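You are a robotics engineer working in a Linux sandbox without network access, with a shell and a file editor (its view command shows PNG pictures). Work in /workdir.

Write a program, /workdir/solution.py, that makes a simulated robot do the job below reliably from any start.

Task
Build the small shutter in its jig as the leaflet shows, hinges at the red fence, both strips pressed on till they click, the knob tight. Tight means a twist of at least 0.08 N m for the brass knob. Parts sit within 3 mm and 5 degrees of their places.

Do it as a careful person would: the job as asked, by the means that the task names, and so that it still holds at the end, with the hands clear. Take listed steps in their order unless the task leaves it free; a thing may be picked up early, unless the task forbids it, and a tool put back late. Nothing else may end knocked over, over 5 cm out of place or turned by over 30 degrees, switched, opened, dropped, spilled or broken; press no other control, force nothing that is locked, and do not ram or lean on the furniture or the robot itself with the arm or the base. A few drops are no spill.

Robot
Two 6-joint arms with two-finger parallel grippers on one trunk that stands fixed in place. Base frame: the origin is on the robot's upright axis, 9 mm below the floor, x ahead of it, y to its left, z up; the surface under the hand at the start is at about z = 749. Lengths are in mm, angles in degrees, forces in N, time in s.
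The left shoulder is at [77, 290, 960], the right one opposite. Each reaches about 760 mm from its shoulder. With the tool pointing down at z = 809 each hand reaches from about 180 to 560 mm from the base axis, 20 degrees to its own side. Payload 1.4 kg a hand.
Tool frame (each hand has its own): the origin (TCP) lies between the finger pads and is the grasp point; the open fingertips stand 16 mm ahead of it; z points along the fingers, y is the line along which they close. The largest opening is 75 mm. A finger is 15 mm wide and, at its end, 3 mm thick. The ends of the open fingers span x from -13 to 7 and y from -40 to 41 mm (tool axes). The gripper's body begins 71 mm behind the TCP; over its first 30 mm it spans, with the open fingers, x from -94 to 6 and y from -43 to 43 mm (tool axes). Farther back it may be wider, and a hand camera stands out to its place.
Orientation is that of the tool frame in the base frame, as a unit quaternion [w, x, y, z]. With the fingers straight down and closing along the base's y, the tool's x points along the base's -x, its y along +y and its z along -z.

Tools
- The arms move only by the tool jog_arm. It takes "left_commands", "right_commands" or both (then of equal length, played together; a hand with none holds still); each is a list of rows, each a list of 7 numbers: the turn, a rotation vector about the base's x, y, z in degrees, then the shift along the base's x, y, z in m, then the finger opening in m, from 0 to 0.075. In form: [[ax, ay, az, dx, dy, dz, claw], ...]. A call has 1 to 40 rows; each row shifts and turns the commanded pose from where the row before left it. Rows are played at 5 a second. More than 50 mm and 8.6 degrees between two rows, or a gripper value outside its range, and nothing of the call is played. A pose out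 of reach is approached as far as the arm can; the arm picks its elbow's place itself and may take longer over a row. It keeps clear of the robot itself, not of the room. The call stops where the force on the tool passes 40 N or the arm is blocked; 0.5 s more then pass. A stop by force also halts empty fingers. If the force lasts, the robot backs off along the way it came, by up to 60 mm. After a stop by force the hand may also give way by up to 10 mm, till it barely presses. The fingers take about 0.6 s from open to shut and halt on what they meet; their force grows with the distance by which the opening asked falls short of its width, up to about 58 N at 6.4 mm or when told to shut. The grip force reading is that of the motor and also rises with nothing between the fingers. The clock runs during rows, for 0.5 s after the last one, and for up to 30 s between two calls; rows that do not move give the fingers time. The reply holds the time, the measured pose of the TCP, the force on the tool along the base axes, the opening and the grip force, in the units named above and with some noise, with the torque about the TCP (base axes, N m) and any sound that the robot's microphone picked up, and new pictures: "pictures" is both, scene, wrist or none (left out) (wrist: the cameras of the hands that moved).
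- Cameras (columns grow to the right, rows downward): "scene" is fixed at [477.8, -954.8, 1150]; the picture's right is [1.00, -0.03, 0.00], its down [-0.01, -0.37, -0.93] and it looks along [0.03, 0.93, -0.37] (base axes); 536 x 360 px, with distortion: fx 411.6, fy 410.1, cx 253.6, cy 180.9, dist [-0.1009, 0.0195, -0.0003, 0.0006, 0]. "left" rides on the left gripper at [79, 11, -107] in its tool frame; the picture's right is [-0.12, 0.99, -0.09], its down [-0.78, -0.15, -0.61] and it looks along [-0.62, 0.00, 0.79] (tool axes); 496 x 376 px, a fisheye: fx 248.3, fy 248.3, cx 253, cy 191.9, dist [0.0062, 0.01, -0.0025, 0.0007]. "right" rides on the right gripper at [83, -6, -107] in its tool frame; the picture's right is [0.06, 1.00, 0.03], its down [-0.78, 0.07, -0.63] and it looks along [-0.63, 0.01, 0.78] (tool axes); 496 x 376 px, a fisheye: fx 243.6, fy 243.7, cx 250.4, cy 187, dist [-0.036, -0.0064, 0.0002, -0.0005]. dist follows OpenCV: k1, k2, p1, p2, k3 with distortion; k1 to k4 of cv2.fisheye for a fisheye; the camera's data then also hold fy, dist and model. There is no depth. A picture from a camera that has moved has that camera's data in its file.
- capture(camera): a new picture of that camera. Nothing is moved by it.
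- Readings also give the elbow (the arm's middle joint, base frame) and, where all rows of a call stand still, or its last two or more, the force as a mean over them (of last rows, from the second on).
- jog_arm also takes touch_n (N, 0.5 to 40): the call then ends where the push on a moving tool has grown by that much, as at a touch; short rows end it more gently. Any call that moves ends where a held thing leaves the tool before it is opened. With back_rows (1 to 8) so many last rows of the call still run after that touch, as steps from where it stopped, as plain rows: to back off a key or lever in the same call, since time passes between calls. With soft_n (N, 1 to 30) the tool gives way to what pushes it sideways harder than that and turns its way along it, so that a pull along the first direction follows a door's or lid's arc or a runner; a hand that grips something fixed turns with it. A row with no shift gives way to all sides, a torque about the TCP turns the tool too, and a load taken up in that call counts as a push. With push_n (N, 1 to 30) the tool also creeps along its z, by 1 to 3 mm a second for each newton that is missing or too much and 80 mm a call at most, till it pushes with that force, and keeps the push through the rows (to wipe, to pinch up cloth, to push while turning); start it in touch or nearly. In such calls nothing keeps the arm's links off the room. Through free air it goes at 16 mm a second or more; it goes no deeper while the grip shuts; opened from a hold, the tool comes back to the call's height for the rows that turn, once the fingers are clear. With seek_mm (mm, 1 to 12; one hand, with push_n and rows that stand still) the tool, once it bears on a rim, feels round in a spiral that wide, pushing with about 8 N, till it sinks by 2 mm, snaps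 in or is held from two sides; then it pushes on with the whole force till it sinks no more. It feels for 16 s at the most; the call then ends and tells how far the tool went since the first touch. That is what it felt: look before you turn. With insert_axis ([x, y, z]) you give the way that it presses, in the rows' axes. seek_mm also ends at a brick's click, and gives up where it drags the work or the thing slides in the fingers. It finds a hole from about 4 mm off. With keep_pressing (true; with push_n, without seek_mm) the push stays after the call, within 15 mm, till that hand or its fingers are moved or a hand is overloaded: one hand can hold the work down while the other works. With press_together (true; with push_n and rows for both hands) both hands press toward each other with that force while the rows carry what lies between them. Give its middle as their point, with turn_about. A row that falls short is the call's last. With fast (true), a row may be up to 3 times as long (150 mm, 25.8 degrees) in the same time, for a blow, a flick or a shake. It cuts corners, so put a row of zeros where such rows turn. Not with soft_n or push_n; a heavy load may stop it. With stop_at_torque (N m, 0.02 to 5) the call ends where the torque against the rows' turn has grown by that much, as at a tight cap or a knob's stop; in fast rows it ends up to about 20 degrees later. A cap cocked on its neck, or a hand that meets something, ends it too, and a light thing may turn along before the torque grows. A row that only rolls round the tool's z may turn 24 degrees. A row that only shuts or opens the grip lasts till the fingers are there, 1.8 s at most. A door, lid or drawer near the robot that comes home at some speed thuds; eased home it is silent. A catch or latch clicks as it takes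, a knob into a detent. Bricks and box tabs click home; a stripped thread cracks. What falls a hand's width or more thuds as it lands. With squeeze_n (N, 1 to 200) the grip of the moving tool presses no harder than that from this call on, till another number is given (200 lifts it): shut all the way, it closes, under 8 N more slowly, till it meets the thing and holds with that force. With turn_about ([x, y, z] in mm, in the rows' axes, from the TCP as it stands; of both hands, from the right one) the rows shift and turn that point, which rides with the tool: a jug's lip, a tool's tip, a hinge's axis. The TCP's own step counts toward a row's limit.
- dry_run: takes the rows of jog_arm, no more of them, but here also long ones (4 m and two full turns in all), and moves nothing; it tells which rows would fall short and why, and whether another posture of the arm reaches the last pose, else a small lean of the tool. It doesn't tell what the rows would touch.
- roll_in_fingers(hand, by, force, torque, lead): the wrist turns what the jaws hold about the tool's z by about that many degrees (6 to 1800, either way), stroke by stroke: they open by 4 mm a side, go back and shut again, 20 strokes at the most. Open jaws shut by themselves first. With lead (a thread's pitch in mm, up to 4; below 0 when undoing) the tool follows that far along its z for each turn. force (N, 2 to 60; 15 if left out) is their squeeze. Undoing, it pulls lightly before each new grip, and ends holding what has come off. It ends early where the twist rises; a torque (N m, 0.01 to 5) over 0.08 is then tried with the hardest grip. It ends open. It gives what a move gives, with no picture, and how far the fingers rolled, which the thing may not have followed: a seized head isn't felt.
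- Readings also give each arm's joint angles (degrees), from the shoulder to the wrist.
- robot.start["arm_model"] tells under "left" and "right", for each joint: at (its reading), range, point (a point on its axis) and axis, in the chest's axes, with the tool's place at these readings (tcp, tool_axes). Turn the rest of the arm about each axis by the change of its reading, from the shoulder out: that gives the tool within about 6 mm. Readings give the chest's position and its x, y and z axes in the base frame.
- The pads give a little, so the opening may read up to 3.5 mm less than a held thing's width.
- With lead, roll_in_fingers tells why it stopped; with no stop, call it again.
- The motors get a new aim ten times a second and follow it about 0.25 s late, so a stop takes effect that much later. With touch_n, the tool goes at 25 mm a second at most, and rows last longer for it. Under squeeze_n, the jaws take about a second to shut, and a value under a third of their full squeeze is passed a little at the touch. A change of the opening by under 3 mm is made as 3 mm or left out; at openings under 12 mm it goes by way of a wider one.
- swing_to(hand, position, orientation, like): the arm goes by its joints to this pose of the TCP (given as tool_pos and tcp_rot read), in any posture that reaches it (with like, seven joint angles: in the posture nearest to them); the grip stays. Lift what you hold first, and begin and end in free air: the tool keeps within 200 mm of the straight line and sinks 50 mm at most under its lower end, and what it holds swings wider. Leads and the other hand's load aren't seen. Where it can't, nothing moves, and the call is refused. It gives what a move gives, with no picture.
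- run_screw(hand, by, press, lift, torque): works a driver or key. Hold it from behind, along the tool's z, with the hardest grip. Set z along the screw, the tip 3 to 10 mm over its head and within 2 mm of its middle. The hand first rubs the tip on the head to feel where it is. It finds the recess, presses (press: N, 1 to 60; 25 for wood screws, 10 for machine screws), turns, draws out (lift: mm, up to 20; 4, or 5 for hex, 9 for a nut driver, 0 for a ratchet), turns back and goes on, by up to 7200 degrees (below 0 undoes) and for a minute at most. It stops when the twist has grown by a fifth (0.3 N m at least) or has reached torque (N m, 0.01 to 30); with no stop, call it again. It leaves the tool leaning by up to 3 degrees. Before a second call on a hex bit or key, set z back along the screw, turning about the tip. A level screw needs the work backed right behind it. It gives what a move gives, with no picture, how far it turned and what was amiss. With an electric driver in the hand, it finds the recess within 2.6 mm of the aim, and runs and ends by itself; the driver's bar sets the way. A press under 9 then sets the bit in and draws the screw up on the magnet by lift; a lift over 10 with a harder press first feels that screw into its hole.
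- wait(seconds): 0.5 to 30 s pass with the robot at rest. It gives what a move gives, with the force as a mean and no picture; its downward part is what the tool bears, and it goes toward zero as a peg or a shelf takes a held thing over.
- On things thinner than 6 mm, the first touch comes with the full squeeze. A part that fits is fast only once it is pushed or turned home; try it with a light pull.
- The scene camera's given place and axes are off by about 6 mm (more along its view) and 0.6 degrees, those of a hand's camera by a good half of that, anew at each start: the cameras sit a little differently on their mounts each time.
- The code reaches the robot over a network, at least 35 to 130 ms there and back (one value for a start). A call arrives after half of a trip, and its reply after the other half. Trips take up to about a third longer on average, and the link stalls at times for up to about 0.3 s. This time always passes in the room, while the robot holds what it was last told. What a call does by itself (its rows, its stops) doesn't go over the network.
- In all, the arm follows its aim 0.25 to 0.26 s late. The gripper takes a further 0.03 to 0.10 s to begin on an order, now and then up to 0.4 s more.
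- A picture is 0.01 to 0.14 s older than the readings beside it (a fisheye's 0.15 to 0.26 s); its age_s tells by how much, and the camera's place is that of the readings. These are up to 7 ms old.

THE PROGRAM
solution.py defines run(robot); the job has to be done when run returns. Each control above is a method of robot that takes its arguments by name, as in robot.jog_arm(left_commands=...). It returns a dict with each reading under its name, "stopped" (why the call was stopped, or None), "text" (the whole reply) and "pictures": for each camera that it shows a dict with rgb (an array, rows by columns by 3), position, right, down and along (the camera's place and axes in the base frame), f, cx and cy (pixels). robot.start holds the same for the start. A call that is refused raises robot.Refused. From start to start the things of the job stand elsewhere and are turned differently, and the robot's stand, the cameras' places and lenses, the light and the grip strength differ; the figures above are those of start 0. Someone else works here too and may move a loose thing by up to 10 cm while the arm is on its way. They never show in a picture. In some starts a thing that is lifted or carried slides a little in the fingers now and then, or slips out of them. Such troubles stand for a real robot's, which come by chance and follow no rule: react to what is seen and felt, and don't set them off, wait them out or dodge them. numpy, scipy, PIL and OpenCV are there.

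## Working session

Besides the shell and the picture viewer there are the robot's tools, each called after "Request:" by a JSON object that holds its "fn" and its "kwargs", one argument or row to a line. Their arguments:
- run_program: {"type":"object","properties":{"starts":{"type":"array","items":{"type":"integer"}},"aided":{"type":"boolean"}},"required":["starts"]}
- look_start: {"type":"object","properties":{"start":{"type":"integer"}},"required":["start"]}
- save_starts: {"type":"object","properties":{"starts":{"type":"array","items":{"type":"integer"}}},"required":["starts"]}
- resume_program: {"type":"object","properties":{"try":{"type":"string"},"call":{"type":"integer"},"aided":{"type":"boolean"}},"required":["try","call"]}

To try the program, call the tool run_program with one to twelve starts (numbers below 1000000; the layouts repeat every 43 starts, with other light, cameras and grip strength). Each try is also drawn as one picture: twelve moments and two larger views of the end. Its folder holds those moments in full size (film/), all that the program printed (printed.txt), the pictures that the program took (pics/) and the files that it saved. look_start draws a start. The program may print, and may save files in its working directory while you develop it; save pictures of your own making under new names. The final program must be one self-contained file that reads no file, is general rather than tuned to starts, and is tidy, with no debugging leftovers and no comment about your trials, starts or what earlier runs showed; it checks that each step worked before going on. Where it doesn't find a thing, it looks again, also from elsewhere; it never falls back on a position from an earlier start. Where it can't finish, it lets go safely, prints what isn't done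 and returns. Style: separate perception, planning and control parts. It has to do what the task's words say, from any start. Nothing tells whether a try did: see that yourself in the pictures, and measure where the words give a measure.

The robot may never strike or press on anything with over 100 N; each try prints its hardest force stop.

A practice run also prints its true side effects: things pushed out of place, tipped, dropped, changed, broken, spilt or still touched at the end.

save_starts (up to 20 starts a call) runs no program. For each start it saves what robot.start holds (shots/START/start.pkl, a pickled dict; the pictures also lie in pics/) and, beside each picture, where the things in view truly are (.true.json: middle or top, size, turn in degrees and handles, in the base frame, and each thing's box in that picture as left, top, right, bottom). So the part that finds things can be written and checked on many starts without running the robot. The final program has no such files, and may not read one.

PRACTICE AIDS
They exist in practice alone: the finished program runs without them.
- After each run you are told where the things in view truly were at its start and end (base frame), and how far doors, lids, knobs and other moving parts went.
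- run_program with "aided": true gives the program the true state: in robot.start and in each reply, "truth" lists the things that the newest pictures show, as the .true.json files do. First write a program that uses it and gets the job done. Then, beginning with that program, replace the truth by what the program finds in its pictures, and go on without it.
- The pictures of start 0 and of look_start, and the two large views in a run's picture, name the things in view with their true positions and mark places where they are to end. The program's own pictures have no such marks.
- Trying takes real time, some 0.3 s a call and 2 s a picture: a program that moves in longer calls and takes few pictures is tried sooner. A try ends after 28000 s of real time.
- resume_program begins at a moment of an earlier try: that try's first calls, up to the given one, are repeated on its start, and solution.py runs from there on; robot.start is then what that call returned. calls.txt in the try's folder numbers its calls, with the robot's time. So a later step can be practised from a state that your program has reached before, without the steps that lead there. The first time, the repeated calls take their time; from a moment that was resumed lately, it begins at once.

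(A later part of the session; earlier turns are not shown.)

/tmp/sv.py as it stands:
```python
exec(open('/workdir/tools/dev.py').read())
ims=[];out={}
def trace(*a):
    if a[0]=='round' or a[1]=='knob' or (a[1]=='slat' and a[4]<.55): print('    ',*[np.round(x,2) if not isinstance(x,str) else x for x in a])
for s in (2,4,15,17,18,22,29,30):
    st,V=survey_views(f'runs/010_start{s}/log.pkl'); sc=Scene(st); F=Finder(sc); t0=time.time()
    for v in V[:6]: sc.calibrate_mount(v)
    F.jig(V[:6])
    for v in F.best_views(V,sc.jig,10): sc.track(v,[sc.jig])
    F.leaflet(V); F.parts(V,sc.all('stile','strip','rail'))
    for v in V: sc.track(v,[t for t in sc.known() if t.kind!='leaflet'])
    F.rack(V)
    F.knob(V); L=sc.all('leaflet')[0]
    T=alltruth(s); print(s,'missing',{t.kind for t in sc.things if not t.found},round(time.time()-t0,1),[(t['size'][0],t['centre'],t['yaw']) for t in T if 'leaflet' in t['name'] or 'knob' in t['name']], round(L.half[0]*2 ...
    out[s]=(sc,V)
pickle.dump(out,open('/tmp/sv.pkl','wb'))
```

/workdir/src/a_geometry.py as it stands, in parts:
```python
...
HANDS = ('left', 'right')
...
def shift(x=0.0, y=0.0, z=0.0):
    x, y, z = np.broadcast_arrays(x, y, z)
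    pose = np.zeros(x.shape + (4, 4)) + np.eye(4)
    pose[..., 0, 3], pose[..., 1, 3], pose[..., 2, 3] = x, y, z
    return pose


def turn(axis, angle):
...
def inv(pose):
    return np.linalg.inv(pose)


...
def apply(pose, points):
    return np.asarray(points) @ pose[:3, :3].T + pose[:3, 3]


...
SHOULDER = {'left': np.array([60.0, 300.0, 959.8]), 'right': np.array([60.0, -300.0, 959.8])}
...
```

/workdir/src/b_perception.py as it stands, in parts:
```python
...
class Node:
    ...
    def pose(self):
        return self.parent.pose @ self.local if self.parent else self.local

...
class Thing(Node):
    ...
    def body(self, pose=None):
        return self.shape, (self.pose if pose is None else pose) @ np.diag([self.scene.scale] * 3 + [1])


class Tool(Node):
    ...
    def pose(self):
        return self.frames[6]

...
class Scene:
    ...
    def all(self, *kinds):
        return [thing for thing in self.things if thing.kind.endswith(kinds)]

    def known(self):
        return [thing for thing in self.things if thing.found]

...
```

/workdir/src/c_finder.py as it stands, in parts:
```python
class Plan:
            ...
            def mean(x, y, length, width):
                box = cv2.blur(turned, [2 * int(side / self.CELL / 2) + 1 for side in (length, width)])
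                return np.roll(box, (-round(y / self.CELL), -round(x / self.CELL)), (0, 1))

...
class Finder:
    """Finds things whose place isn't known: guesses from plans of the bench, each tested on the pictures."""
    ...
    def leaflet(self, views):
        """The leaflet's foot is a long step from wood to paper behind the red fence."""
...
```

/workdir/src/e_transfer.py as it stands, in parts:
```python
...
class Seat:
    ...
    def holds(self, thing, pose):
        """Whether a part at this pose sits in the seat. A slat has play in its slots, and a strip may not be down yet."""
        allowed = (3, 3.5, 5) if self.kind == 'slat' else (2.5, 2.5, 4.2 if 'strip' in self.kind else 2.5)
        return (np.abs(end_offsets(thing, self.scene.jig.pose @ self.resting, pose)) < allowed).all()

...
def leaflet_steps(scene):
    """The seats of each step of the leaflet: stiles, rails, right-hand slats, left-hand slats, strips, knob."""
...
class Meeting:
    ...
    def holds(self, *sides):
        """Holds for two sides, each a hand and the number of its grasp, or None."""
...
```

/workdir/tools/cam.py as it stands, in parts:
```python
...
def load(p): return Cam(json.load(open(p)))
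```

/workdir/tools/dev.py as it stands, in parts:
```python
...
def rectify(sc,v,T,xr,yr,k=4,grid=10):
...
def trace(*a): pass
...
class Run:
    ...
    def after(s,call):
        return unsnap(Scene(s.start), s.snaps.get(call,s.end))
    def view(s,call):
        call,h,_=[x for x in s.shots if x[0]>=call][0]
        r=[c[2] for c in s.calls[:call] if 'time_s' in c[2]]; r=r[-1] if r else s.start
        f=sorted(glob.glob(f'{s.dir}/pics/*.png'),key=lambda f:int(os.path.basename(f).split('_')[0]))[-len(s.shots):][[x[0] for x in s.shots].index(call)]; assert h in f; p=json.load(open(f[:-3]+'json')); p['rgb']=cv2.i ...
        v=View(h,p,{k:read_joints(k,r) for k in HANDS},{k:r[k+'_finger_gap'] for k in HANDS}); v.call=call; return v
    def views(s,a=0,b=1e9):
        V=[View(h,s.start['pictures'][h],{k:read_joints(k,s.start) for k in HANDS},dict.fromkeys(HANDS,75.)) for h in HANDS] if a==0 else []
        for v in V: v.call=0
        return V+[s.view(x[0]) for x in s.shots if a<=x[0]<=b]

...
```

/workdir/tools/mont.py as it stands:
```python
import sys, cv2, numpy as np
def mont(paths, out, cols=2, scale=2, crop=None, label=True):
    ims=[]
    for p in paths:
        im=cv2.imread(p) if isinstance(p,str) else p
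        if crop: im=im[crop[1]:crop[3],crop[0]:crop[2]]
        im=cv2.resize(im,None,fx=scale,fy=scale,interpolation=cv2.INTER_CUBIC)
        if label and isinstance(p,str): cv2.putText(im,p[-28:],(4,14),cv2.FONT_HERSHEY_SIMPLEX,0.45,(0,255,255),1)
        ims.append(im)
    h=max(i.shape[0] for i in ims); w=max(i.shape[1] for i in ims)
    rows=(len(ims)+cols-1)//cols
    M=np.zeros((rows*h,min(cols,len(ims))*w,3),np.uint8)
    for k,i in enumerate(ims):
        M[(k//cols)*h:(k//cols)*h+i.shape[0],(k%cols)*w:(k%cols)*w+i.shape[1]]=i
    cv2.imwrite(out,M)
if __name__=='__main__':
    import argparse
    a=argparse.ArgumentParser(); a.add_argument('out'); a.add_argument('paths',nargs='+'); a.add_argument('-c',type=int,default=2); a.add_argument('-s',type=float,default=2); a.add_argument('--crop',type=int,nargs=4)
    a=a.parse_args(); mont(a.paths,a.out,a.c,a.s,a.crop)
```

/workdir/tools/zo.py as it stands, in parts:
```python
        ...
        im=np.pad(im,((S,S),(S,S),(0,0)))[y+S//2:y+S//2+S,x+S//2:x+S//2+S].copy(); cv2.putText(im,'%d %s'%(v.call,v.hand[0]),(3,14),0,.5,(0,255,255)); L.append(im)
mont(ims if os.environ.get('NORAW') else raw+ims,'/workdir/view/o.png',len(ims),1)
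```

View /workdir/runs/038_start34/film.png

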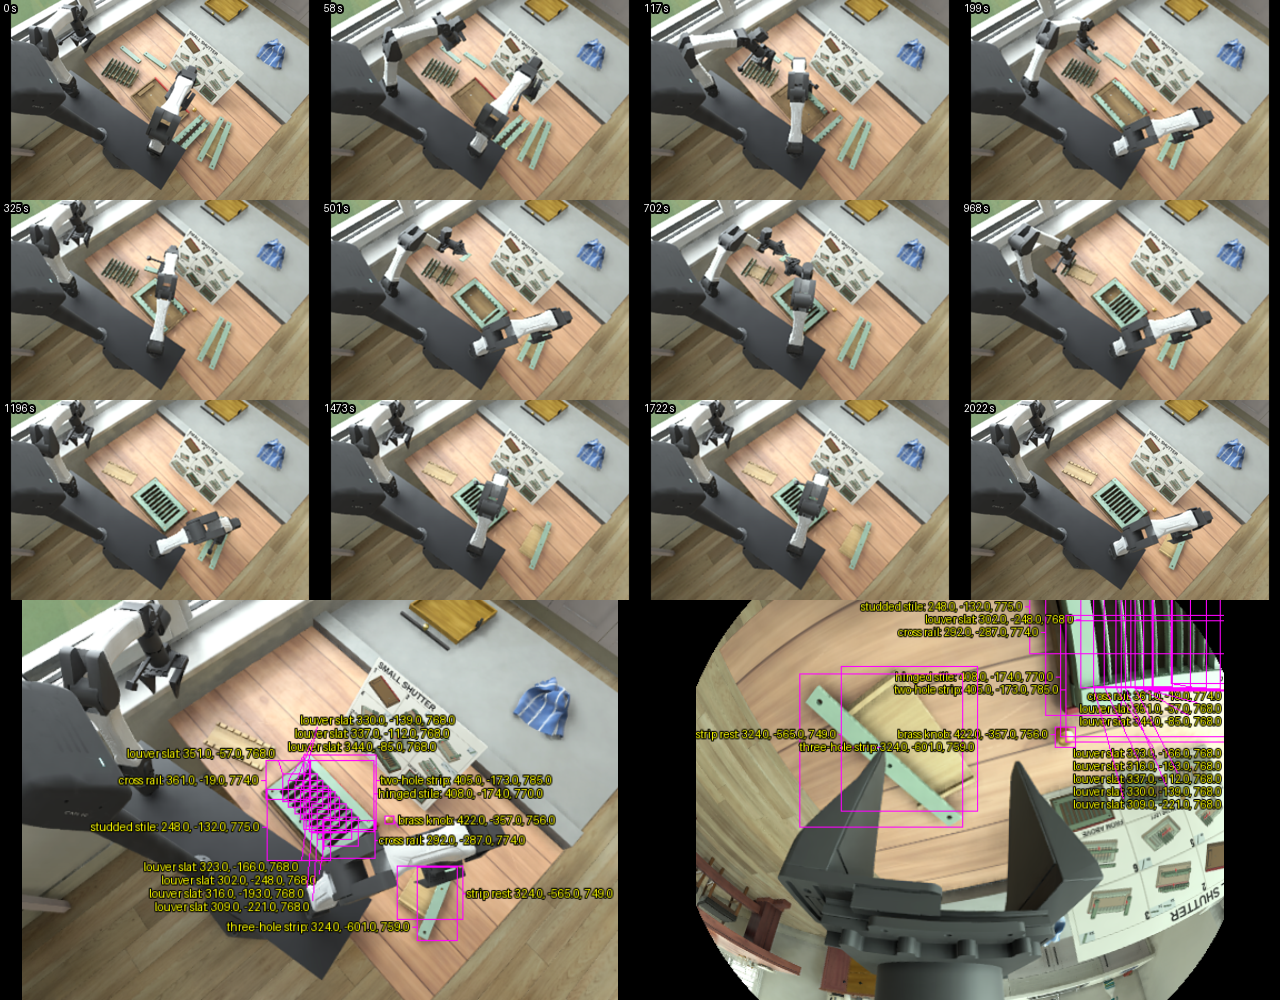

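```bash
cd /workdir && cat > /tmp/t.py <<'E'
exec(open('tools/dev.py').read())
R=Run('038_start34'); last={}
for k,c in enumerate(R.calls,1):
    if c[2].get('heard'): print(k,c[0],c[2]['heard'])
    if k<300: continue
    for t in c[2].get('truth',[]):
        if 'slat' in t['name'] or 'rail' in t['name']: continue
        v=(tuple(np.round(t['centre'],1)),t['yaw'],tuple(t['size']))
        if last.get(t['name'])!=v: print(k,t['name'],np.array(v[0]),v[1],np.array(v[2])); last[t['name']]=v
print(R.calls[595][2]['text'][:900])
E
python3 /tmp/t.py | cut -c1-200; grep -h "pressed" runs/03[678]_*/trace.txt | grep -v False | awk '{print $4,$6}' | sort | uniq -c
```

```text
300 hinged stile [ 408. -174.  770.] -104.0 [310.  37.  36.]
300 studded stile [ 247. -133.  775.] -104.0 [310.  31.  46.]
300 two-hole strip [ 324. -533.  759.] 1.0 [310.  31.   7.]
300 three-hole strip [ 324. -601.  759.] -173.0 [310.  31.   7.]
300 brass knob [ 422. -357.  756.] 99.0 [27. 27. 26.]
302 shutter leaflet [ 658. -260.  874.] -103.0 [415. 190. 262.]
316 strip rest [ 324. -565.  749.] -90.0 [112. 211.  13.]
380 hinged stile [ 409. -174.  770.] -104.0 [310.  37.  36.]
419 studded stile [ 247. -132.  775.] -104.0 [310.  31.  46.]
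488 two-hole strip [ 325. -534.  759.] 1.0 [310.  31.   7.]
489 two-hole strip [ 328. -535.  759.] 1.0 [310.  31.   7.]
513 hinged stile [ 408. -173.  770.] -104.0 [310.  37.  36.]
514 hinged stile [ 409. -174.  770.] -104.0 [310.  37.  36.]
514 studded stile [ 248. -132.  775.] -104.0 [310.  31.  46.]
536 two-hole strip [ 328. -535.  759.] 2.0 [310.  31.   7.]
537 two-hole strip [ 326. -532.  790.] 2.0 [310.  31.   7.]
538 two-hole strip [ 314. -475.  746.] 0.0 [310.  31.   7.]
561 two-hole strip [ 314. -474.  775.] 0.0 [310.  31.   7.]
562 two-hole strip [ 404. -173.  824.] 75.0 [310.  31.   7.]
566 two-hole strip [ 405. -174.  796.] 76.0 [310.  31.   7.]
567 two-hole strip [ 407. -174.  797.] 76.0 [310.  31.   7.]
568 two-hole strip [ 405. -174.  797.] 76.0 [310.  31.   7.]
571 two-hole strip [ 406. -173.  792.] 76.0 [310.  31.   7.]
572 hinged stile [ 408. -174.  770.] -104.0 [310.  37.  36.]
572 two-hole strip [ 405. -174.  786.] 76.0 [310.  31.   7.]
573 two-hole strip [ 404. -174.  786.] 76.0 [310.  31.   7.]
574 hinged stile [ 408. -175.  770.] -104.0 [310.  37.  36.]
574 two-hole strip [ 405. -175.  787.] 76.0 [310.  31.   7.]
575 two-hole strip [ 404. -174.  786.] 76.0 [310.  31.   7.]
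576 two-hole strip [ 405. -173.  786.] 76.0 [310.  31.   7.]
579 two-hole strip [ 405. -173.  785.] 76.0 [310.  31.   7.]
611 hinged stile [ 408. -174.  770.] -104.0 [310.  37.  36.]
time_s: 1338.6
left_tool_pos: [304.8, 413.3, 969.3]
left_tcp_rot: [0.001, -0.215, 0.977, -0.003]
left_contact_force: [-1.9, -1.7, -0.4]
left_wrist_torque: [-0.06, -0.04, -0.01]
left_finger_gap: 74.9
left_gripper_force: 0.0
left_joint angles: [-25.0, 9.1, 0.0, 97.2, 73.7, 89.7, -0.2]
left_elbow: [116.0, 326.2, 1221.0]
right_tool_pos: [394.6, -178.3, 795.6]
right_tcp_rot: [0.004, 0.614, 0.79, -0.006]
right_contact_force: [-0.5, 0.8, 30.0]
right_wrist_torque: [0.19, -0.19, 0.05]
right_finger_gap: 14.7
right_gripper_force: 0.5
right_joint angles: [13.2, 30.3, 0.0, 110.4, 39.5, 90.8, 89.0]
right_elbow: [209.1, -265.2, 1188.0]
right joints allow a turn about the tool's z of: [20.0, -220.0]
chest position: [-0.2, 0.2, 960.0]
chest axes: [[1.0, 0.0, 0.0004], [0.0, 1.0, -0.0002], [-0.0004, 0.0002, 1.0]]
     49 strip True
```

```bash
cd /workdir && cat > /tmp/t.py <<'E'
exec(open('tools/dev.py').read())
R=Run('038_start34'); ims=[]
for call in (480,531,549,551,553,555):
    v=R.view(call); sc=R.after(v.call if call not in(549,551) else 553); th=sc.all('two-hole strip')[0]
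    im=rectify(sc,v,th.pose@shift(z=3.5),(-175,175),(-24,24),k=3.5,grid=1000); cv2.putText(im,str(v.call),(4,16),0,.55,(0,255,255),2); ims.append(im)
cv2.imwrite('view/o.png',np.vstack(ims))
E
rm -f view/o.png; python3 /tmp/t.py
```

```text
(no output)
```

View /workdir/view/o.png

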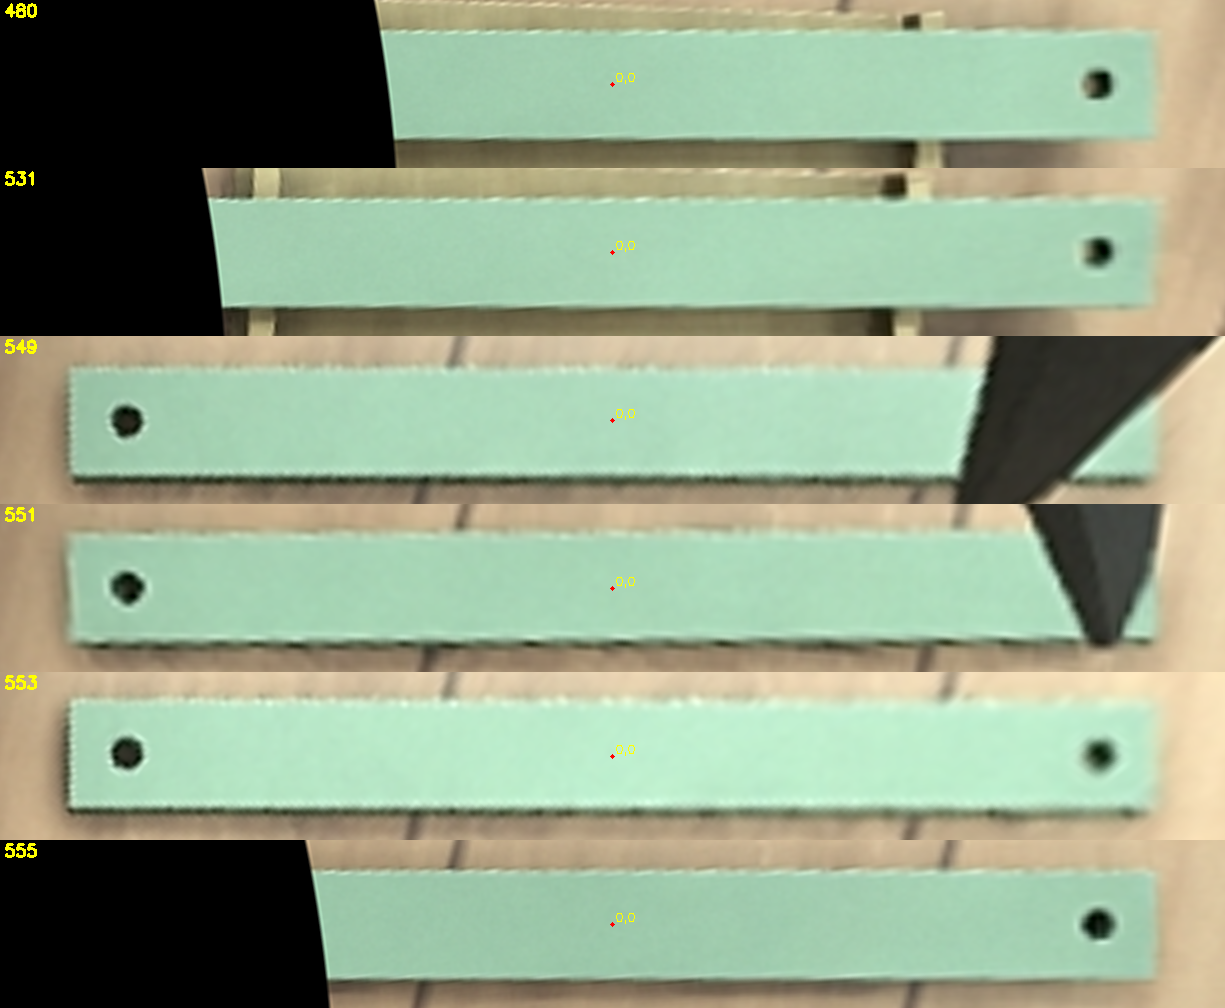

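```bash
cd /workdir && cat > /tmp/t.py <<'E'
exec(open('tools/dev.py').read())
R=Run('038_start34')
for k in (536,538,600):
    print(k,[t for t in R.calls[k-1][2].get('truth',[]) if 'two' in t['name']])
for name in sorted(glob.glob('runs/03[678]_*')):
    R=Run(name[5:]); T={}
    for c in R.calls[-60:]:
        for t in c[2].get('truth',[]):
            extra={k:v for k,v in t.items() if k not in('name','centre','yaw','size','box','top')}
            if extra and 'leaflet' not in t['name']: T[t['name']]=extra
    if 'start34' in name or 'start13' in name: print(name,T)
E
python3 /tmp/t.py | cut -c1-900; cat tools/zo.py | head -20; cat exp/sab.py
```

```text
536 [{'name': 'two-hole strip', 'centre': [328.0, -535.0, 759.0], 'size': [310.0, 31.0, 7.0], 'yaw': 2.0, 'tilt': 0, 'foot_top_z': [756.0, 763.0]}]
538 [{'name': 'two-hole strip', 'centre': [314.0, -475.0, 746.0], 'size': [310.0, 31.0, 7.0], 'yaw': 0.0, 'tilt': 180, 'foot_top_z': [743.0, 750.0]}]
600 [{'name': 'two-hole strip', 'centre': [405.0, -173.0, 785.0], 'size': [310.0, 31.0, 7.0], 'yaw': 76.0, 'tilt': 180, 'foot_top_z': [782.0, 788.0]}]
runs/037_start13 {'hinged stile': {'tilt': 0, 'foot_top_z': [758.0, 794.0]}, 'studded stile': {'tilt': 0, 'foot_top_z': [758.0, 804.0]}, 'cross rail': {'tilt': 0, 'foot_top_z': [772.0, 787.0]}, 'louver slat': {'tilt': 33, 'foot_top_z': [760.0, 786.0]}, 'two-hole strip': {'tilt': 0, 'foot_top_z': [787.0, 794.0]}, 'three-hole strip': {'tilt': 0, 'foot_top_z': [787.0, 794.0]}, 'brass knob': {'tilt': 0, 'foot_top_z': [795.0, 821.0]}, 'slat rack': {'tilt': 0, 'foot_top_z': [748.0, 765.0]}}
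runs/038_start34 {'hinged stile': {'tilt': 0, 'foot_top_z': [753.0, 788.0]}, 'studded stile': {'tilt': 0, 'foot_top_z': [753.0, 798.0]}, 'cross rail': {'tilt': 0, 'foot_top_z': [766.0, 781.0]}, 'louver slat': {'tilt': 147, 'foot_top_z': [755.0, 781.0]}, 'two-hole strip': {'tilt': 180, 'foot_top_z': [782.0, 788.0]}, 'three-hole strip': {'tilt': 0, 'foot_top_z': [756.0, 763.0]}, 'brass knob': {'tilt': 0, 'foot_top_z': [743.0, 769.0]}, 'slat rack': {'tilt': 0, 'foot_top_z': [743.0, 759.0]}, 'strip rest': {'tilt': 0, 'foot_top_z': [743.0, 756.0]}}
"""zo.py run kind-or-x:y:z radius call... : zoomed overlays (belief after the call), raw above"""
exec(open('/workdir/tools/dev.py').read())
R=Run(sys.argv[1]); p=np.array(sys.argv[2].split(':'),float); r=float(sys.argv[3]); raw=[];ims=[]; S=int(os.environ.get('S',330))
for c in map(int,sys.argv[4:]):
    v=R.view(c); sc=R.after(int(os.environ.get('AT',v.call))); T=[t for t in sc.known() if t.kind not in FITTINGS[1:]]
    if not os.environ.get('NOFIT'): sc.track(v,[t for t in T if not t.held])
    l=apply(inv(sc.enter(v)),p); px=sc.lenses[v.hand].project(l); k=S/2/(r/norm(l)*245); x,y=(px*k).astype(int)
    for L,im in ((raw,cv2.resize(v.picture['rgb'][...,::-1],None,fx=k,fy=k,interpolation=cv2.INTER_CUBIC)),(ims,overlay(sc,v,T,k=k))):
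        im=np.pad(im,((S,S),(S,S),(0,0)))[y+S//2:y+S//2+S,x+S//2:x+S//2+S].copy(); cv2.putText(im,'%d %s'%(v.call,v.hand[0]),(3,14),0,.5,(0,255,255)); L.append(im)
mont(ims if os.environ.get('NORAW') else raw+ims,'/workdir/view/o.png',len(ims),1)
# dev experiment: lets go of parts early in a carry, to practise the recovery
_S = SimpleNamespace(armed=None, rng=None, left=None)
_take0, _travel0 = Handling.take, Arm.travel
def _take(self, thing, hold):
    _take0(self, thing, hold)
    if _S.rng is None:
        _S.rng = np.random.default_rng(int(abs(thing.pose[0, 3]) * 1000)); _S.left = dict(stile=[1, .3], rail=[1, .3], slat=[2, .3], strip=[1, .5], knob=[1, .9])
    k = _S.left[thing.kind.split()[-1]]
    if k[0] and _S.rng.random() < k[1]:
        k[0] -= 1; _S.armed = hold.hand, thing.kind
def _travel(self, route, opening=None):
    if not (_S.armed and _S.armed[0] == self.hand and route):
        return _travel0(self, route, opening)
    stops = [self.aim, *route]
    P = [j for pair in zip(stops, stops[1:]) for j in between(self.hand, *pair, 32, 7)][:_S.rng.integers(1, 9)]
    rows = [r for r, _ in self.rows(P + P[-1:] * 4)]
    rows = [r[:6] + [min(OPEN, self.tool.gap + 20) / 1000 if k >= len(rows) - 5 else 0] for k, r in enumerate(rows)]
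    self.take(self.robot.jog_arm(**{self.hand + '_commands': rows})); self.aim = self.tool.joints
    self.grip(0); self.grip(0)
    trace('!DROP', _S.armed[1], self.tool.pose[:3, 3].round()); _S.armed = None
    raise Trouble('dropped')
Handling.take, Arm.travel = _take, _travel
```

```bash
cd /workdir
cat tools/pl.py; cat /tmp/sv.txt | cut -c1-170; cat > /tmp/t.py <<'E'
exec(open('tools/dev.py').read())
for name in sorted(glob.glob('runs/03[678]_*')):
    R=Run(name[5:]); T={}
    for c in R.calls[-12:]:
        for t in c[2].get('truth',[]):
            if t.get('tilt',0)>90: T[t['name'],tuple(np.round(np.array(t['centre'][:2])/12))]=1
    if T: print(name[5:],[k[0].split()[-1] for k in T])
E
python3 /tmp/t.py
```

```text
"""pl.py run[:a:b] ...: top-down colour plan with known things"""
exec(open('/workdir/tools/dev.py').read())
ims=[]
for arg in sys.argv[1:]:
    name,*ab=arg.split(':'); R=Run(name)
    last=int(ab[1]) if ab else max(int(l.split('|')[0]) for l in open(R.dir+'/trace.txt') if '!survey' in l)
    V=R.views(int(ab[0]) if ab else 0,last); sc=R.after(last); reach=int(ab[4]) if len(ab)>4 else 620
    mid=[float(x) for x in ab[2:4]] if len(ab)>2 else apply(sc.jig.pose,[0,80,0])
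    P=[Plan(sc,V,mid,reach,10,lambda v:np.log(v.picture['rgb'][...,c].astype(np.float32)+12)) for c in (2,1,0)]
    im=np.exp(np.dstack([p.coolness for p in P])); im=np.uint8((im/np.percentile(im,98)*255).clip(0,255))
    cv2.drawContours(im,cv2.findContours(np.uint8(Finder(sc).unexplained(P[0].points)),cv2.RETR_LIST,cv2.CHAIN_APPROX_SIMPLE)[0],-1,(255,0,255),1)
    if len(ab)<3: im=im[:,100:400]
    ims.append(np.ascontiguousarray(im.transpose(1,0,2)[::-1,::-1]))
mont(ims,'/workdir/view/o.png',int(os.environ.get('C',2)),float(os.environ.get('K',1.5)))
start0 16 22s err 1.6/2.5 dz 1.7 scale +0.003+-0.001 hin 89 stu 84 cro 77 two 94 thr 94 sla 79 kno 83 jig 80 [] []
start1 16 21s err 0.8/1.4 dz 0.7 scale -0.000+-0.002 hin 87 stu 83 cro 87 two 98 thr 97 sla 79 kno 93 jig 84 [] []
start11 16 20s err 1.0/1.8 dz 4.5 scale +0.001+-0.001 hin 83 stu 89 cro 88 two 98 thr 96 sla 78 kno 85 jig 87 [] []
start12 16 21s err 1.5/5.2 dz 4.1 scale -0.004+-0.002 hin 92 stu 83 cro 90 two 88 thr 86 sla 80 kno 91 jig 83 [] []
start14 16 28s err 1.1/2.0 dz 2.2 scale +0.001+-0.001 hin 85 stu 84 cro 86 two 90 thr 96 sla 77 kno 92 jig 83 [] []
start17 16 21s err 1.0/1.8 dz 0.2 scale -0.002+-0.001 hin 88 stu 80 cro 89 two 97 thr 98 sla 74 kno 80 jig 81 [] []
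start2 16 21s err 1.0/2.4 dz 1.9 scale -0.003+-0.001 hin 89 stu 78 cro 88 two 79 thr 83 sla 71 kno 90 jig 82 [] []
start27 16 21s err 2.9/5.5 dz 0.1 scale +0.000+-0.002 hin 82 stu 84 cro 89 two 95 thr 94 sla 62 kno 89 jig 85 [] []
start3 15 20s err 11.1/21.0 dz 2.5 scale +0.003+-0.001 hin 83 stu 84 cro 89 two 97 thr 96 sla 70 kno 89 jig 82 [('slat', array([378., 319., 752.])), ('slat', array([373.,
start4 16 22s err 0.7/1.3 dz 0.4 scale -0.002+-0.001 hin 86 stu 78 cro 89 two 90 thr 90 sla 74 kno 86 jig 78 [] []
start5 16 21s err 0.8/2.1 dz 3.0 scale -0.002+-0.001 hin 87 stu 86 cro 85 two 93 thr 90 sla 80 kno 87 jig 81 [] []
start8 16 22s err 0.9/2.1 dz 2.1 scale -0.000+-0.001 hin 89 stu 86 cro 91 two 94 thr 90 sla 78 kno 81 jig 85 [] []
start28 16 23s err 1.2/2.9 dz 4.0 scale -0.006+-0.001 hin 82 stu 80 cro 93 two 94 thr 93 sla 84 kno 87 jig 81 [] []
start29 16 22s err 0.8/1.8 dz 2.3 scale +0.001+-0.002 hin 87 stu 81 cro 90 two 96 thr 96 sla 61 kno 82 jig 79 [] []
start30 16 22s err 0.7/1.2 dz 0.7 scale -0.002+-0.001 hin 90 stu 85 cro 82 two 89 thr 93 sla 70 kno 88 jig 82 [] []
start31 16 22s err 0.6/1.3 dz 2.1 scale -0.002+-0.001 hin 83 stu 82 cro 87 two 96 thr 97 sla 73 kno 86 jig 80 [] []
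start32 15 21s err 0.7/1.4 dz 2.8 scale -0.002+-0.001 hin 81 stu 87 cro 93 two 92 thr 95 sla 74 kno 83 jig 83 [] []
036_start0 ['slat', 'slat']
036_start12 ['rail', 'slat', 'slat', 'slat']
036_start14 ['slat', 'slat']
036_start27 ['rail', 'slat', 'slat', 'slat', 'slat']
036_start3 ['slat']
036_start4 ['slat', 'slat', 'slat', 'slat', 'slat']
036_start8 ['rail', 'slat', 'slat']
037_start13 ['slat']
037_start21 ['slat', 'slat']
037_start22 ['slat', 'knob', 'slat']
037_start25 ['slat', 'slat', 'slat']
037_start26 ['slat', 'slat']
037_start6 ['knob']
037_start7 ['slat', 'slat', 'slat']
038_start29 ['slat']
038_start30 ['slat']
038_start31 ['slat']
038_start32 ['slat', 'slat']
038_start33 ['slat', 'slat', 'slat']
038_start34 ['slat', 'slat', 'slat', 'slat', 'strip']
038_start36 ['slat', 'slat']
```

```bash
cd /workdir && cat src/d_planning.py; grep -n "def joint_room" -A14 src/a_geometry.py; grep -n "^JOINT\|^LIMIT\|^LOW\|^SHOULDER\|^FINGERTIP" src/a_geometry.py; grep -n "def leaflet_shape" -A10 src/a_geometry.py;  grep -n "def palm_shape" -A14 src/a_geometry.py
```

```text
# ======================================================================================================================
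# Planning: free ways, places to look from, grasps, and how a part gets to its seat
# ======================================================================================================================

TRUNK = link_shape((-150, 135), (-410, 410), (300, 1040))
WALL = [link_shape((-1100, -655), (-600, 900), (0, 135)), link_shape((-1100, -740), (-600, 900), (0, 900))]
FINGERS_DOWN = turn('y', 180)


def posture(hand, inward, reach, height, tilt=0.0, lean=0.0, roll=0.0):
    """Joint angles that put the fingers, pointing about down, at polar coordinates around the arm's first axis."""
    swing = inward * (-1 if hand == 'left' else 1)
    return backward(hand, shift(*SHOULDER[hand][:2]) @ turn('z', swing) @ shift(reach, 0, height)
                    @ turn('y', 180 - tilt) @ turn('x', lean) @ turn('z', roll))


def between(hand, start, goal, stride, angle):
    """Postures on the straight way in joint space, without the start, at most this far apart."""
    places = forward(hand, np.linspace(start, goal, 9))[:, :3, 3]
    count = max(8 * norm(np.diff(places, axis=0)).max() / stride, np.abs(goal - start).sum() / angle / 1.6, 1)
    return list(np.linspace(start, goal, int(np.ceil(count)) + 1)[1:])


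class Body:
    """A shape at a pose, ready for distance tests."""

    def __init__(self, shape, pose, padding=0.0):
        self.shape, self.pose, self.back, self.padding = shape, pose, inv(pose), padding
        self.points = apply(pose, shape.points)
        self.low, self.high = self.points.min(0) - padding, self.points.max(0) + padding

    def room(self, other, enough):
        """The distance to another body, if that is less than enough."""
        if max((self.low - other.high).max(), (other.low - self.high).max()) > enough:
            return enough
        padding = self.padding + other.padding
        for one, two in ((self, other), (other, self)):
            points, reach = apply(two.back, one.points), max(enough + padding, 0)
            points = points[((points > two.shape.low - reach) & (points < two.shape.high + reach)).all(1)]
            if len(points):
                enough = min(enough, two.shape.distance(points).min() - padding)
        return enough


def padded_arm(tool, joints, gap, extra=0.0):
    bodies = tool.arm_bodies(tool.frames_at(joints), gap)
    return [Body(*body, padding + extra) for body, padding in zip(bodies, (0, 0, 4, 10, 10))]


class Space:
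    """What one arm, with the thing that it holds, has to keep clear of."""
    MARGIN = 16.0

    def __init__(self, scene, hand, without=(), alone=False):
        self.hand, self.tool, self.floor = hand, scene.tools[hand], scene.table.pose[2, 3]
        other = scene.tools[OTHER[hand]]
        things = [thing for thing in scene.known() if thing not in without]
        self.held = [thing for thing in things if thing.parent is self.tool]
        self.bodies = [Body(*thing.body(), 14 * (thing.kind == 'leaflet')) for thing in things if thing not in self.held]
        self.bodies.append(Body(TRUNK, shift(), -self.MARGIN))
        if scene.jig.found:
            self.bodies += [Body(shape, scene.jig.pose, -self.MARGIN) for shape in WALL]
        if not alone:
            self.bodies += padded_arm(other, other.joints, other.gap, 20)

    def room_for(self, bodies, enough, floor=True):
        if floor:
            enough = min(enough, *[body.low[2] - self.floor for body in bodies])
        for body, obstacle in itertools.product(bodies, self.bodies):
            enough = body.room(obstacle, enough)
        return enough

    def room(self, joints, gap=None, enough=MARGIN, floor=True):
        arm = padded_arm(self.tool, joints, self.tool.gap if gap is None else gap)
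        held = [Body(*thing.body(arm[2].pose @ thing.local)) for thing in self.held]
        return self.room_for(arm + held, min(enough, body_room(arm[2].pose) + self.MARGIN), floor)

    def route(self, goal, gap=None):
        """Postures that lead freely from where the arm is to the goal, or None."""
        start = self.tool.joints
        ends = [(forward(self.hand, end)[:3, 3], self.room(end, gap) - 3) for end in (start, goal)]

        def free(one, two):
            for joints in between(self.hand, one, two, 22, 7):
                place = forward(self.hand, joints)[:3, 3]
                needed = min(self.MARGIN, *[room + 0.2 * norm(place - end) for end, room in ends])
                if self.room(joints, gap, needed) < needed:
                    return False
            return True

        def withdrawn(joints, up, out=0):
            change = [out if self.hand == 'left' else -out, -up, 0, up, 0, 0]
            return np.clip(joints + change, JOINT_LOW + 3, JOINT_HIGH - 3)

        def tucked(joints):
            return np.r_[joints[0], 15, 82, 72, 0, joints[5]]

        middle = (start + goal) / 2
        for detour in ([], [withdrawn(middle, 6)], [withdrawn(middle, 14)], [withdrawn(start, 7), withdrawn(goal, 7)],
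                       [withdrawn(start, 3, 15), withdrawn(goal, 3, 15)], [tucked(middle)], [tucked(start), tucked(goal)]):
            stops = [start, *detour, goal]
            if all(map(free, stops, stops[1:])):
                return stops[1:]
        random, trees = np.random.default_rng(0), ([[start]], [[goal]])
        for k in range(300):
            tree, other = trees[k % 2], trees[1 - k % 2]
            branch = tree[random.integers(len(tree))]
            stop = withdrawn(random.normal(0.8 * branch[-1] + 0.2 * tucked(branch[-1]), [14, 8, 8, 12, 12, 20]), 0)
            if free(branch[-1], stop):
                tree.append(branch + [stop])
                nearest = min(other, key=lambda twig: norm(twig[-1] - stop))
                if free(stop, nearest[-1]):
                    return (tree[-1] + nearest[::-1])[::-1 if k % 2 else 1][1:]
        return None


class Lookout:
    """Chooses postures from which a hand's camera sees given points well."""

    def __init__(self, scene, hand):
        self.scene, self.hand = scene, hand
        drawn = np.random.default_rng(0).uniform([-60, 200, 800, -25, -25, -105], [85, 560, 1040, 35, 25, 105], (9000, 6))
        postures = posture(hand, *drawn.T)
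        self.postures = postures[joint_room(postures) > 5]
        mount = scene.cameras[hand].local
        self.cameras = forward(hand, self.postures) @ mount
        field = scene.lenses[hand].clear_field(scene.tools[hand].hand_bodies(inv(mount), OPEN))
        self.field = ((cv2.distanceTransform(field, cv2.DIST_L2, 3) - 6) / 30).clip(0, 1)

    def worth(self, cameras, points):
        """How well each of the cameras sees each of the points: about 1 from 300 mm straight above."""
        rays = points - cameras[:, None, :3, 3]
        clear = resample(self.field, self.scene.lenses[self.hand].project(rays @ cameras[:, :3, :3]), cv2.INTER_NEAREST)
        return clear * unit(rays)[..., 2] ** 2 * 300 / norm(rays).clip(170)

    def route(self, points, weights=1.0, unlike=(), others=()):
        """The way to the best free posture, or None.

        Its camera is away from the places in unlike, and it leaves room for the other arm's postures in others.
        While a thing's place isn't known, it stays high above the bench.
        """
        worth = self.worth(self.cameras, points) ** 0.5 * weights
        worth *= 1 - np.abs(self.postures - self.scene.tools[self.hand].joints).sum(1, keepdims=True) / 2000
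        for place in unlike:
            worth *= (norm(self.cameras[:, None, :3, 3] - place) / 90).clip(0.5, 1)
        space, other = Space(self.scene, self.hand), self.scene.tools[OTHER[self.hand]]
        space.floor += 45 * (self.scene.known() != self.scene.things)
        for joints in others:
            space.bodies += padded_arm(other, joints, other.gap, 20)
        free = []
        for k in np.argsort(-worth.sum(1))[:min(1500, np.count_nonzero(worth.sum(1)))]:
            if len(free) < 25 and space.room(self.postures[k], OPEN, 35) >= 35:
                eye = self.cameras[k, :3, 3]
                for shape, pose in other.bodies():
                    hidden, along = shape.cast(apply(inv(pose), eye), (points - eye) @ pose[:3, :3])[:2]
                    worth[k, hidden[along < 1]] = 0
                free.append(k)
        routes = (space.route(self.postures[k], OPEN) for k in sorted(free, key=lambda k: -worth[k].sum())[:4])
        return next(filter(None, routes), None)
113:def joint_room(joints):
114-    """Degrees left to the nearest joint limit; below zero for a posture that the arm can't take."""
115-    return np.nan_to_num(np.minimum(joints - JOINT_LOW, JOINT_HIGH - joints).min(-1), nan=-99.0)
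116-
117-
118-def body_room(tool):
119-    """How far tool poses are from where the robot stops the hand or its camera before its own stand."""
120-    rooms = []
121-    for point, corner in (([-TOOL[0], 0, 0, 1], [245, 300, 890]), ([85, 0, -110, 1], [195, 450, 872])):
122-        rooms.append((np.abs((tool @ point)[..., :3]) - corner).max(-1))
123-    return np.minimum(*rooms)
124-
125-
126-def joint_twists(frames):
127-    """The twist in the base frame that one degree of each joint makes."""
74:SHOULDER = {'left': np.array([60.0, 300.0, 959.8]), 'right': np.array([60.0, -300.0, 959.8])}
75:SHOULDER_OUT, UPPER_ARM, FOREARM, ELBOW_OUT, WRIST = 20.0, 264.0, 245.0, 60.0, 73.7
77:JOINT_AXES = 'zyyyxz'
79:JOINT_LOW = np.array([-100.0, -40.0, 22.0, -85.0, -85.0, -115.0])
80:JOINT_HIGH = np.array([100.0, 110.0, 139.0, 85.0, 85.0, 115.0])
328:FINGERTIP = 16.0
318:def leaflet_shape(half_width):
319-    """The leaning card and its prop; the origin is the middle of its foot."""
320-    shape = Shape((half_width, 0, 0))
321-    profile = np.array([(0, 0), (0.58, 1.28), (0.93, 0)]) * half_width
322-    shape.hull([(x, y, z) for x in (-half_width, half_width) for y, z in profile], PAPER)
323-    return shape.finish()
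324-
325-
326-FINGER_OUTLINE = np.array([(6.4, 23.1, -50.5), (6.1, 14.85, -29.8), (5.9, 7.6, -11.9), (5.8, 2.75, 15.7),
327-                           (4.6, 0.6, 16.4), (-5.55, 0.4, 16.1), (-18.2, 0.37, 1.85), (-45, 2.1, -28.15)])
328-FINGERTIP = 16.0
340:def palm_shape(camera):
341-    """The gripper's body and its camera, which has the given pose, in the tool frame."""
342-    shape = Shape()
343-    shape.box((-95, 9), (-45, 45), (-90, -56), DARK)
344-    shape.box((-76, -12), (-32, 32), (-200, -90), DARK)
345-    shape.box((-12, 80), (-12, 12), (-124, -108), DARK)
346-    shape.hull(apply(camera, list(itertools.product((-14, 14), (-14, 14), (-28, 0)))), DARK)
347-    return shape.finish()
348-
349-
350-def link_shape(xs, ys, zs):
351-    shape = Shape()
352-    shape.box(xs, ys, zs, DARK)
353-    return shape.finish()
354-
```

```bash
cd /workdir && cat > /tmp/t.py <<'E'
import glob,json,collections
C=collections.defaultdict(collections.Counter)
for f in glob.glob('shots/*/pics/*.true.json'):
    d=json.load(open(f)); d=d if isinstance(d,list) else d.get('things',d)
    for t in d:
        if any(k in t['name'] for k in('slat','rail','strip','knob','stile')): C[t['name']][t.get('tilt')]+=1
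for k in C: print(k,dict(C[k]))
E
python3 /tmp/t.py; tail -7 /tmp/sv.txt | cut -c1-170; T=1 python3 tools/sv.py 036_start3 | grep "^rack"; grep rack runs/036_start3/trace.txt | head -6
```

```text
hinged stile {0: 144}
studded stile {0: 144}
cross rail {0: 288}
louver slat {0: 1110, 6: 12, 7: 21, 5: 9}
two-hole strip {0: 144}
three-hole strip {0: 144}
brass knob {0: 144}
slat rack {0: 135}
strip rest {0: 9}
start8 16 22s err 0.9/2.1 dz 2.1 scale -0.000+-0.001 hin 89 stu 86 cro 91 two 94 thr 90 sla 78 kno 81 jig 85 [] []
start28 16 23s err 1.2/2.9 dz 4.0 scale -0.006+-0.001 hin 82 stu 80 cro 93 two 94 thr 93 sla 84 kno 87 jig 81 [] []
start29 16 22s err 0.8/1.8 dz 2.3 scale +0.001+-0.002 hin 87 stu 81 cro 90 two 96 thr 96 sla 61 kno 82 jig 79 [] []
start30 16 22s err 0.7/1.2 dz 0.7 scale -0.002+-0.001 hin 90 stu 85 cro 82 two 89 thr 93 sla 70 kno 88 jig 82 [] []
start31 16 22s err 0.6/1.3 dz 2.1 scale -0.002+-0.001 hin 83 stu 82 cro 87 two 96 thr 97 sla 73 kno 86 jig 80 [] []
start32 15 21s err 0.7/1.4 dz 2.8 scale -0.002+-0.001 hin 81 stu 87 cro 93 two 92 thr 95 sla 74 kno 83 jig 83 [] []
start33 16 22s err 0.7/1.3 dz 0.0 scale -0.002+-0.001 hin 87 stu 78 cro 80 two 90 thr 88 sla 79 kno 86 jig 79 [] []
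rack [375.39 334.63] 0 [0.87 0.85 0.92 0.86 0.8  0.71 0.79 0.67]
rack [379.92 304.55] -30.51 [0.07 0.86 0.9  0.9  0.87 0.78 0.74 0.8 ]
rack [370.94 364.94] 30.51 [0.83 0.92 0.88 0.8  0.73 0.78 0.69 0.  ]
rack [385.48 274.63] 0 [0.08 0.07 0.83 0.86 0.94 0.9  0.8  0.71]
rack [390.37 244.45] -30.51 [0.21 0.07 0.08 0.83 0.89 0.91 0.91 0.77]
rack [380.67 304.62] 30.51 [0.07 0.86 0.85 0.93 0.89 0.83 0.72 0.8 ]
26|42 rack [375.52 334.69] 0 [0.87 0.85 0.92 0.87 0.77 0.72 0.79 0.67]
26|42 rack [380.05 304.6 ] -30.52 [0.07 0.86 0.86 0.92 0.89 0.78 0.72 0.81]
26|42 rack [371.01 364.99] 30.52 [0.84 0.92 0.88 0.8  0.72 0.77 0.67 0.  ]
26|42 rack [385.58 274.64] 0 [0.09 0.07 0.86 0.88 0.94 0.9  0.79 0.71]
26|42 rack [390.43 244.5 ] -30.52 [0.19 0.07 0.07 0.85 0.89 0.91 0.88 0.78]
26|42 rack [380.61 304.72] 30.52 [0.08 0.83 0.84 0.92 0.89 0.81 0.73 0.81]
```

```bash
cd /workdir && cat >> tools/dev.py <<'E'
def topview(sc,extra=(),box=(150,950,-650,650),k=.62,text=''):
    im=np.full((int((box[1]-box[0])*k),int((box[3]-box[2])*k),3),255,np.uint8)
    px=lambda P:np.int32(np.c_[box[3]-P[:,1],box[1]-P[:,0]]*k)
    for h in HANDS:
        for r in (486,600,700): cv2.circle(im,tuple(map(int,px(SHOULDER[h][None])[0])),int(r*k),(220,220,220))
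    for B,col in (([t.body() for t in sc.known()],(0,120,0)),(extra,(0,0,255))):
        for sh,T in B:
            for c in sh.corners: cv2.polylines(im,[cv2.convexHull(px(apply(T,c)))],True,col)
    cv2.putText(im,text,(4,16),0,.55,(255,0,0),2); return im
def seated(sc):
    S=[s for st in leaflet_steps(sc) for s in st]
    for s in S:
        for t in sc.all(s.kind):
            if t.parent is sc.jig and s.holds(t,t.pose): s.thing=t
    return S
E
cat > /tmp/t.py <<'E'
exec(open('tools/dev.py').read())
ims=[]
for n,c,box in (('038_start38',174,(250,950,-50,600)),('038_start39',None,(250,950,-50,600)),('038_start35',None,(250,950,-500,150))):
    R=Run(n); sc=R.after(c); ims.append(topview(sc,box=box,k=.7,text=n))
mont(ims,'view/o.png',3,1)
E
rm -f view/o.png; python3 /tmp/t.py
```

```text
(no output)
```

View /workdir/view/o.png

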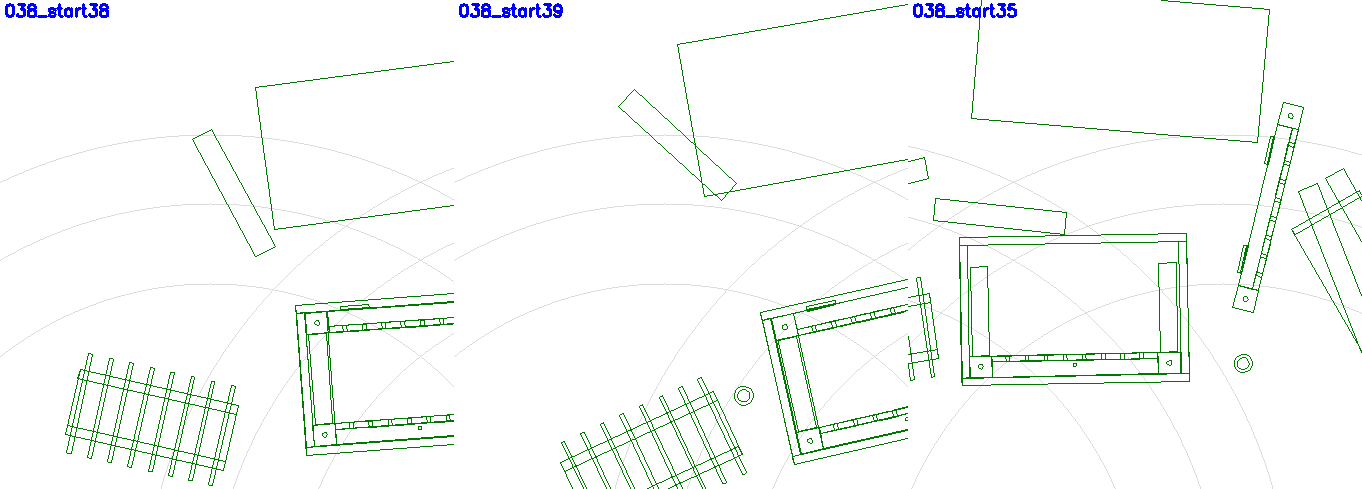

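```bash
cd /workdir && cat > tools/lf.py <<'E'
"""lf.py runs: leaflet belief against truth (refit with REFIT=1)"""
exec(open('/workdir/tools/dev.py').read())
for name in sys.argv[1:]:
    R=Run(name); last=max(int(l.split('|')[0]) for l in open(R.dir+'/trace.txt') if '!survey' in l); sc=R.after(last); T={}
    if os.environ.get('REFIT'): Finder(sc).leaflet(R.views(0,last))
    for c in R.calls[:last]:
        for t in c[2].get('truth',[]): T[t['name']]=t
    for c in R.calls:
        for t in c[2].get('truth',[]):
            if 'leaflet' in t['name']: L=t
    if not T: continue
    A,B=np.array([(apply(t.body()[1],(t.shape.low+t.shape.high)/2)*[1,1,0],np.multiply(x['centre'],[1,1,0])) for t in sc.all('stile','strip','knob','rack') for x in T.values() if x['name'].endswith(t.kind)]).swapaxes(0,1)
    a,b=(A-A.mean(0))@[1,1j,0],(B-B.mean(0))@[1,1j,0]; M=shift(*B.mean(0))@turn('z',np.degrees(np.angle((b*a.conj()).sum())))@shift(*-A.mean(0))
    lf=sc.all('leaflet')[0]; F=shift(*L['centre'])@turn('z',L['yaw'])@shift(y=-L['size'][1]/2); E=apply(inv(F)@M@lf.pose,np.outer([-1,1],lf.half))
    print(name[4:],L['size'],'over left %.0f right %.0f  front %.0f %.0f'%(-E[0,0]-L['size'][0]/2,E[1,0]-L['size'][0]/2,*-E[:,1]),flush=True)
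E
python3 tools/lf.py $(ls runs | grep -E '^03[4678]_')
```

```text
start13 [396.0, 182.0, 250.0] over left 10 right 4  front 3 0
start17 [396.0, 182.0, 250.0] over left -276 right 333  front 132 232
start18 [396.0, 182.0, 250.0] over left -352 right 403  front 202 298
start19 [396.0, 182.0, 250.0] over left -381 right 395  front 130 270
start20 [396.0, 182.0, 250.0] over left -8 right 79  front 161 147
start21 [426.0, 196.0, 269.0] over left 8 right 14  front 3 -3
start22 [426.0, 196.0, 269.0] over left 12 right -3  front 0 78
start23 [426.0, 196.0, 269.0] over left -296 right 342  front 41 50
start24 [426.0, 196.0, 269.0] over left -329 right 345  front 149 90
start25 [426.0, 196.0, 269.0] over left -244 right 267  front 112 88
start26 [410.0, 188.0, 259.0] over left 11 right 5  front 5 -4
start27 [410.0, 188.0, 259.0] over left 126 right -84  front -197 -165
start0 [413.0, 189.0, 261.0] over left 8 right 8  front -4 -1
start1 [436.0, 200.0, 275.0] over left 11 right 3  front 1 1
start11 [411.0, 189.0, 260.0] over left 14 right 5  front 0 -3
start12 [445.0, 204.0, 281.0] over left 11 right -6  front -5 5
start14 [397.0, 182.0, 251.0] over left 6 right 3  front -2 -5
start17 [445.0, 204.0, 281.0] over left 14 right 5  front -2 2
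start2 [406.0, 186.0, 256.0] over left 11 right 8  front -2 1
start27 [433.0, 198.0, 273.0] over left 16 right 5  front -5 4
start3 [444.0, 204.0, 281.0] over left 12 right 4  front -1 -2
start4 [389.0, 178.0, 246.0] over left 10 right 7  front -4 3
start5 [432.0, 198.0, 273.0] over left 9 right 2  front -2 1
start8 [428.0, 196.0, 271.0] over left 8 right 9  front 0 -4
start13 [396.0, 182.0, 250.0] over left 10 right 5  front 3 1
start16 [419.0, 192.0, 265.0] over left 8 right 6  front 0 2
start21 [426.0, 196.0, 269.0] over left 11 right 39  front 4 -2
start22 [426.0, 196.0, 269.0] over left 10 right 6  front -0 0
start25 [434.0, 199.0, 274.0] over left 6 right 9  front 4 -6
start26 [410.0, 188.0, 259.0] over left 8 right 7  front 6 -1
start6 [394.0, 181.0, 249.0] over left 11 right 6  front 1 -1
start7 [451.0, 207.0, 285.0] over left 11 right 3  front -5 5
start28 [411.0, 188.0, 260.0] over left 7 right 4  front 1 -2
start29 [448.0, 205.0, 283.0] over left 10 right 6  front -1 -1
start30 [389.0, 179.0, 246.0] over left 18 right 5  front -3 0
start31 [446.0, 205.0, 282.0] over left 7 right 6  front 2 -5
start32 [445.0, 204.0, 281.0] over left 9 right 5  front 4 -3
start33 [437.0, 200.0, 276.0] over left 13 right 6  front -3 -3
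start34 [415.0, 190.0, 262.0] over left 10 right 9  front 2 -3
start35 [395.0, 181.0, 249.0] over left 6 right 6  front 5 3
start36 [444.0, 203.0, 280.0] over left 8 right 8  front -7 -1
start37 [436.0, 200.0, 275.0] over left 9 right 2  front -3 3
start38 [427.0, 196.0, 270.0] over left 9 right 5  front -4 -6
start39 [391.0, 179.0, 247.0] over left 77 right 6  front -5 3
```

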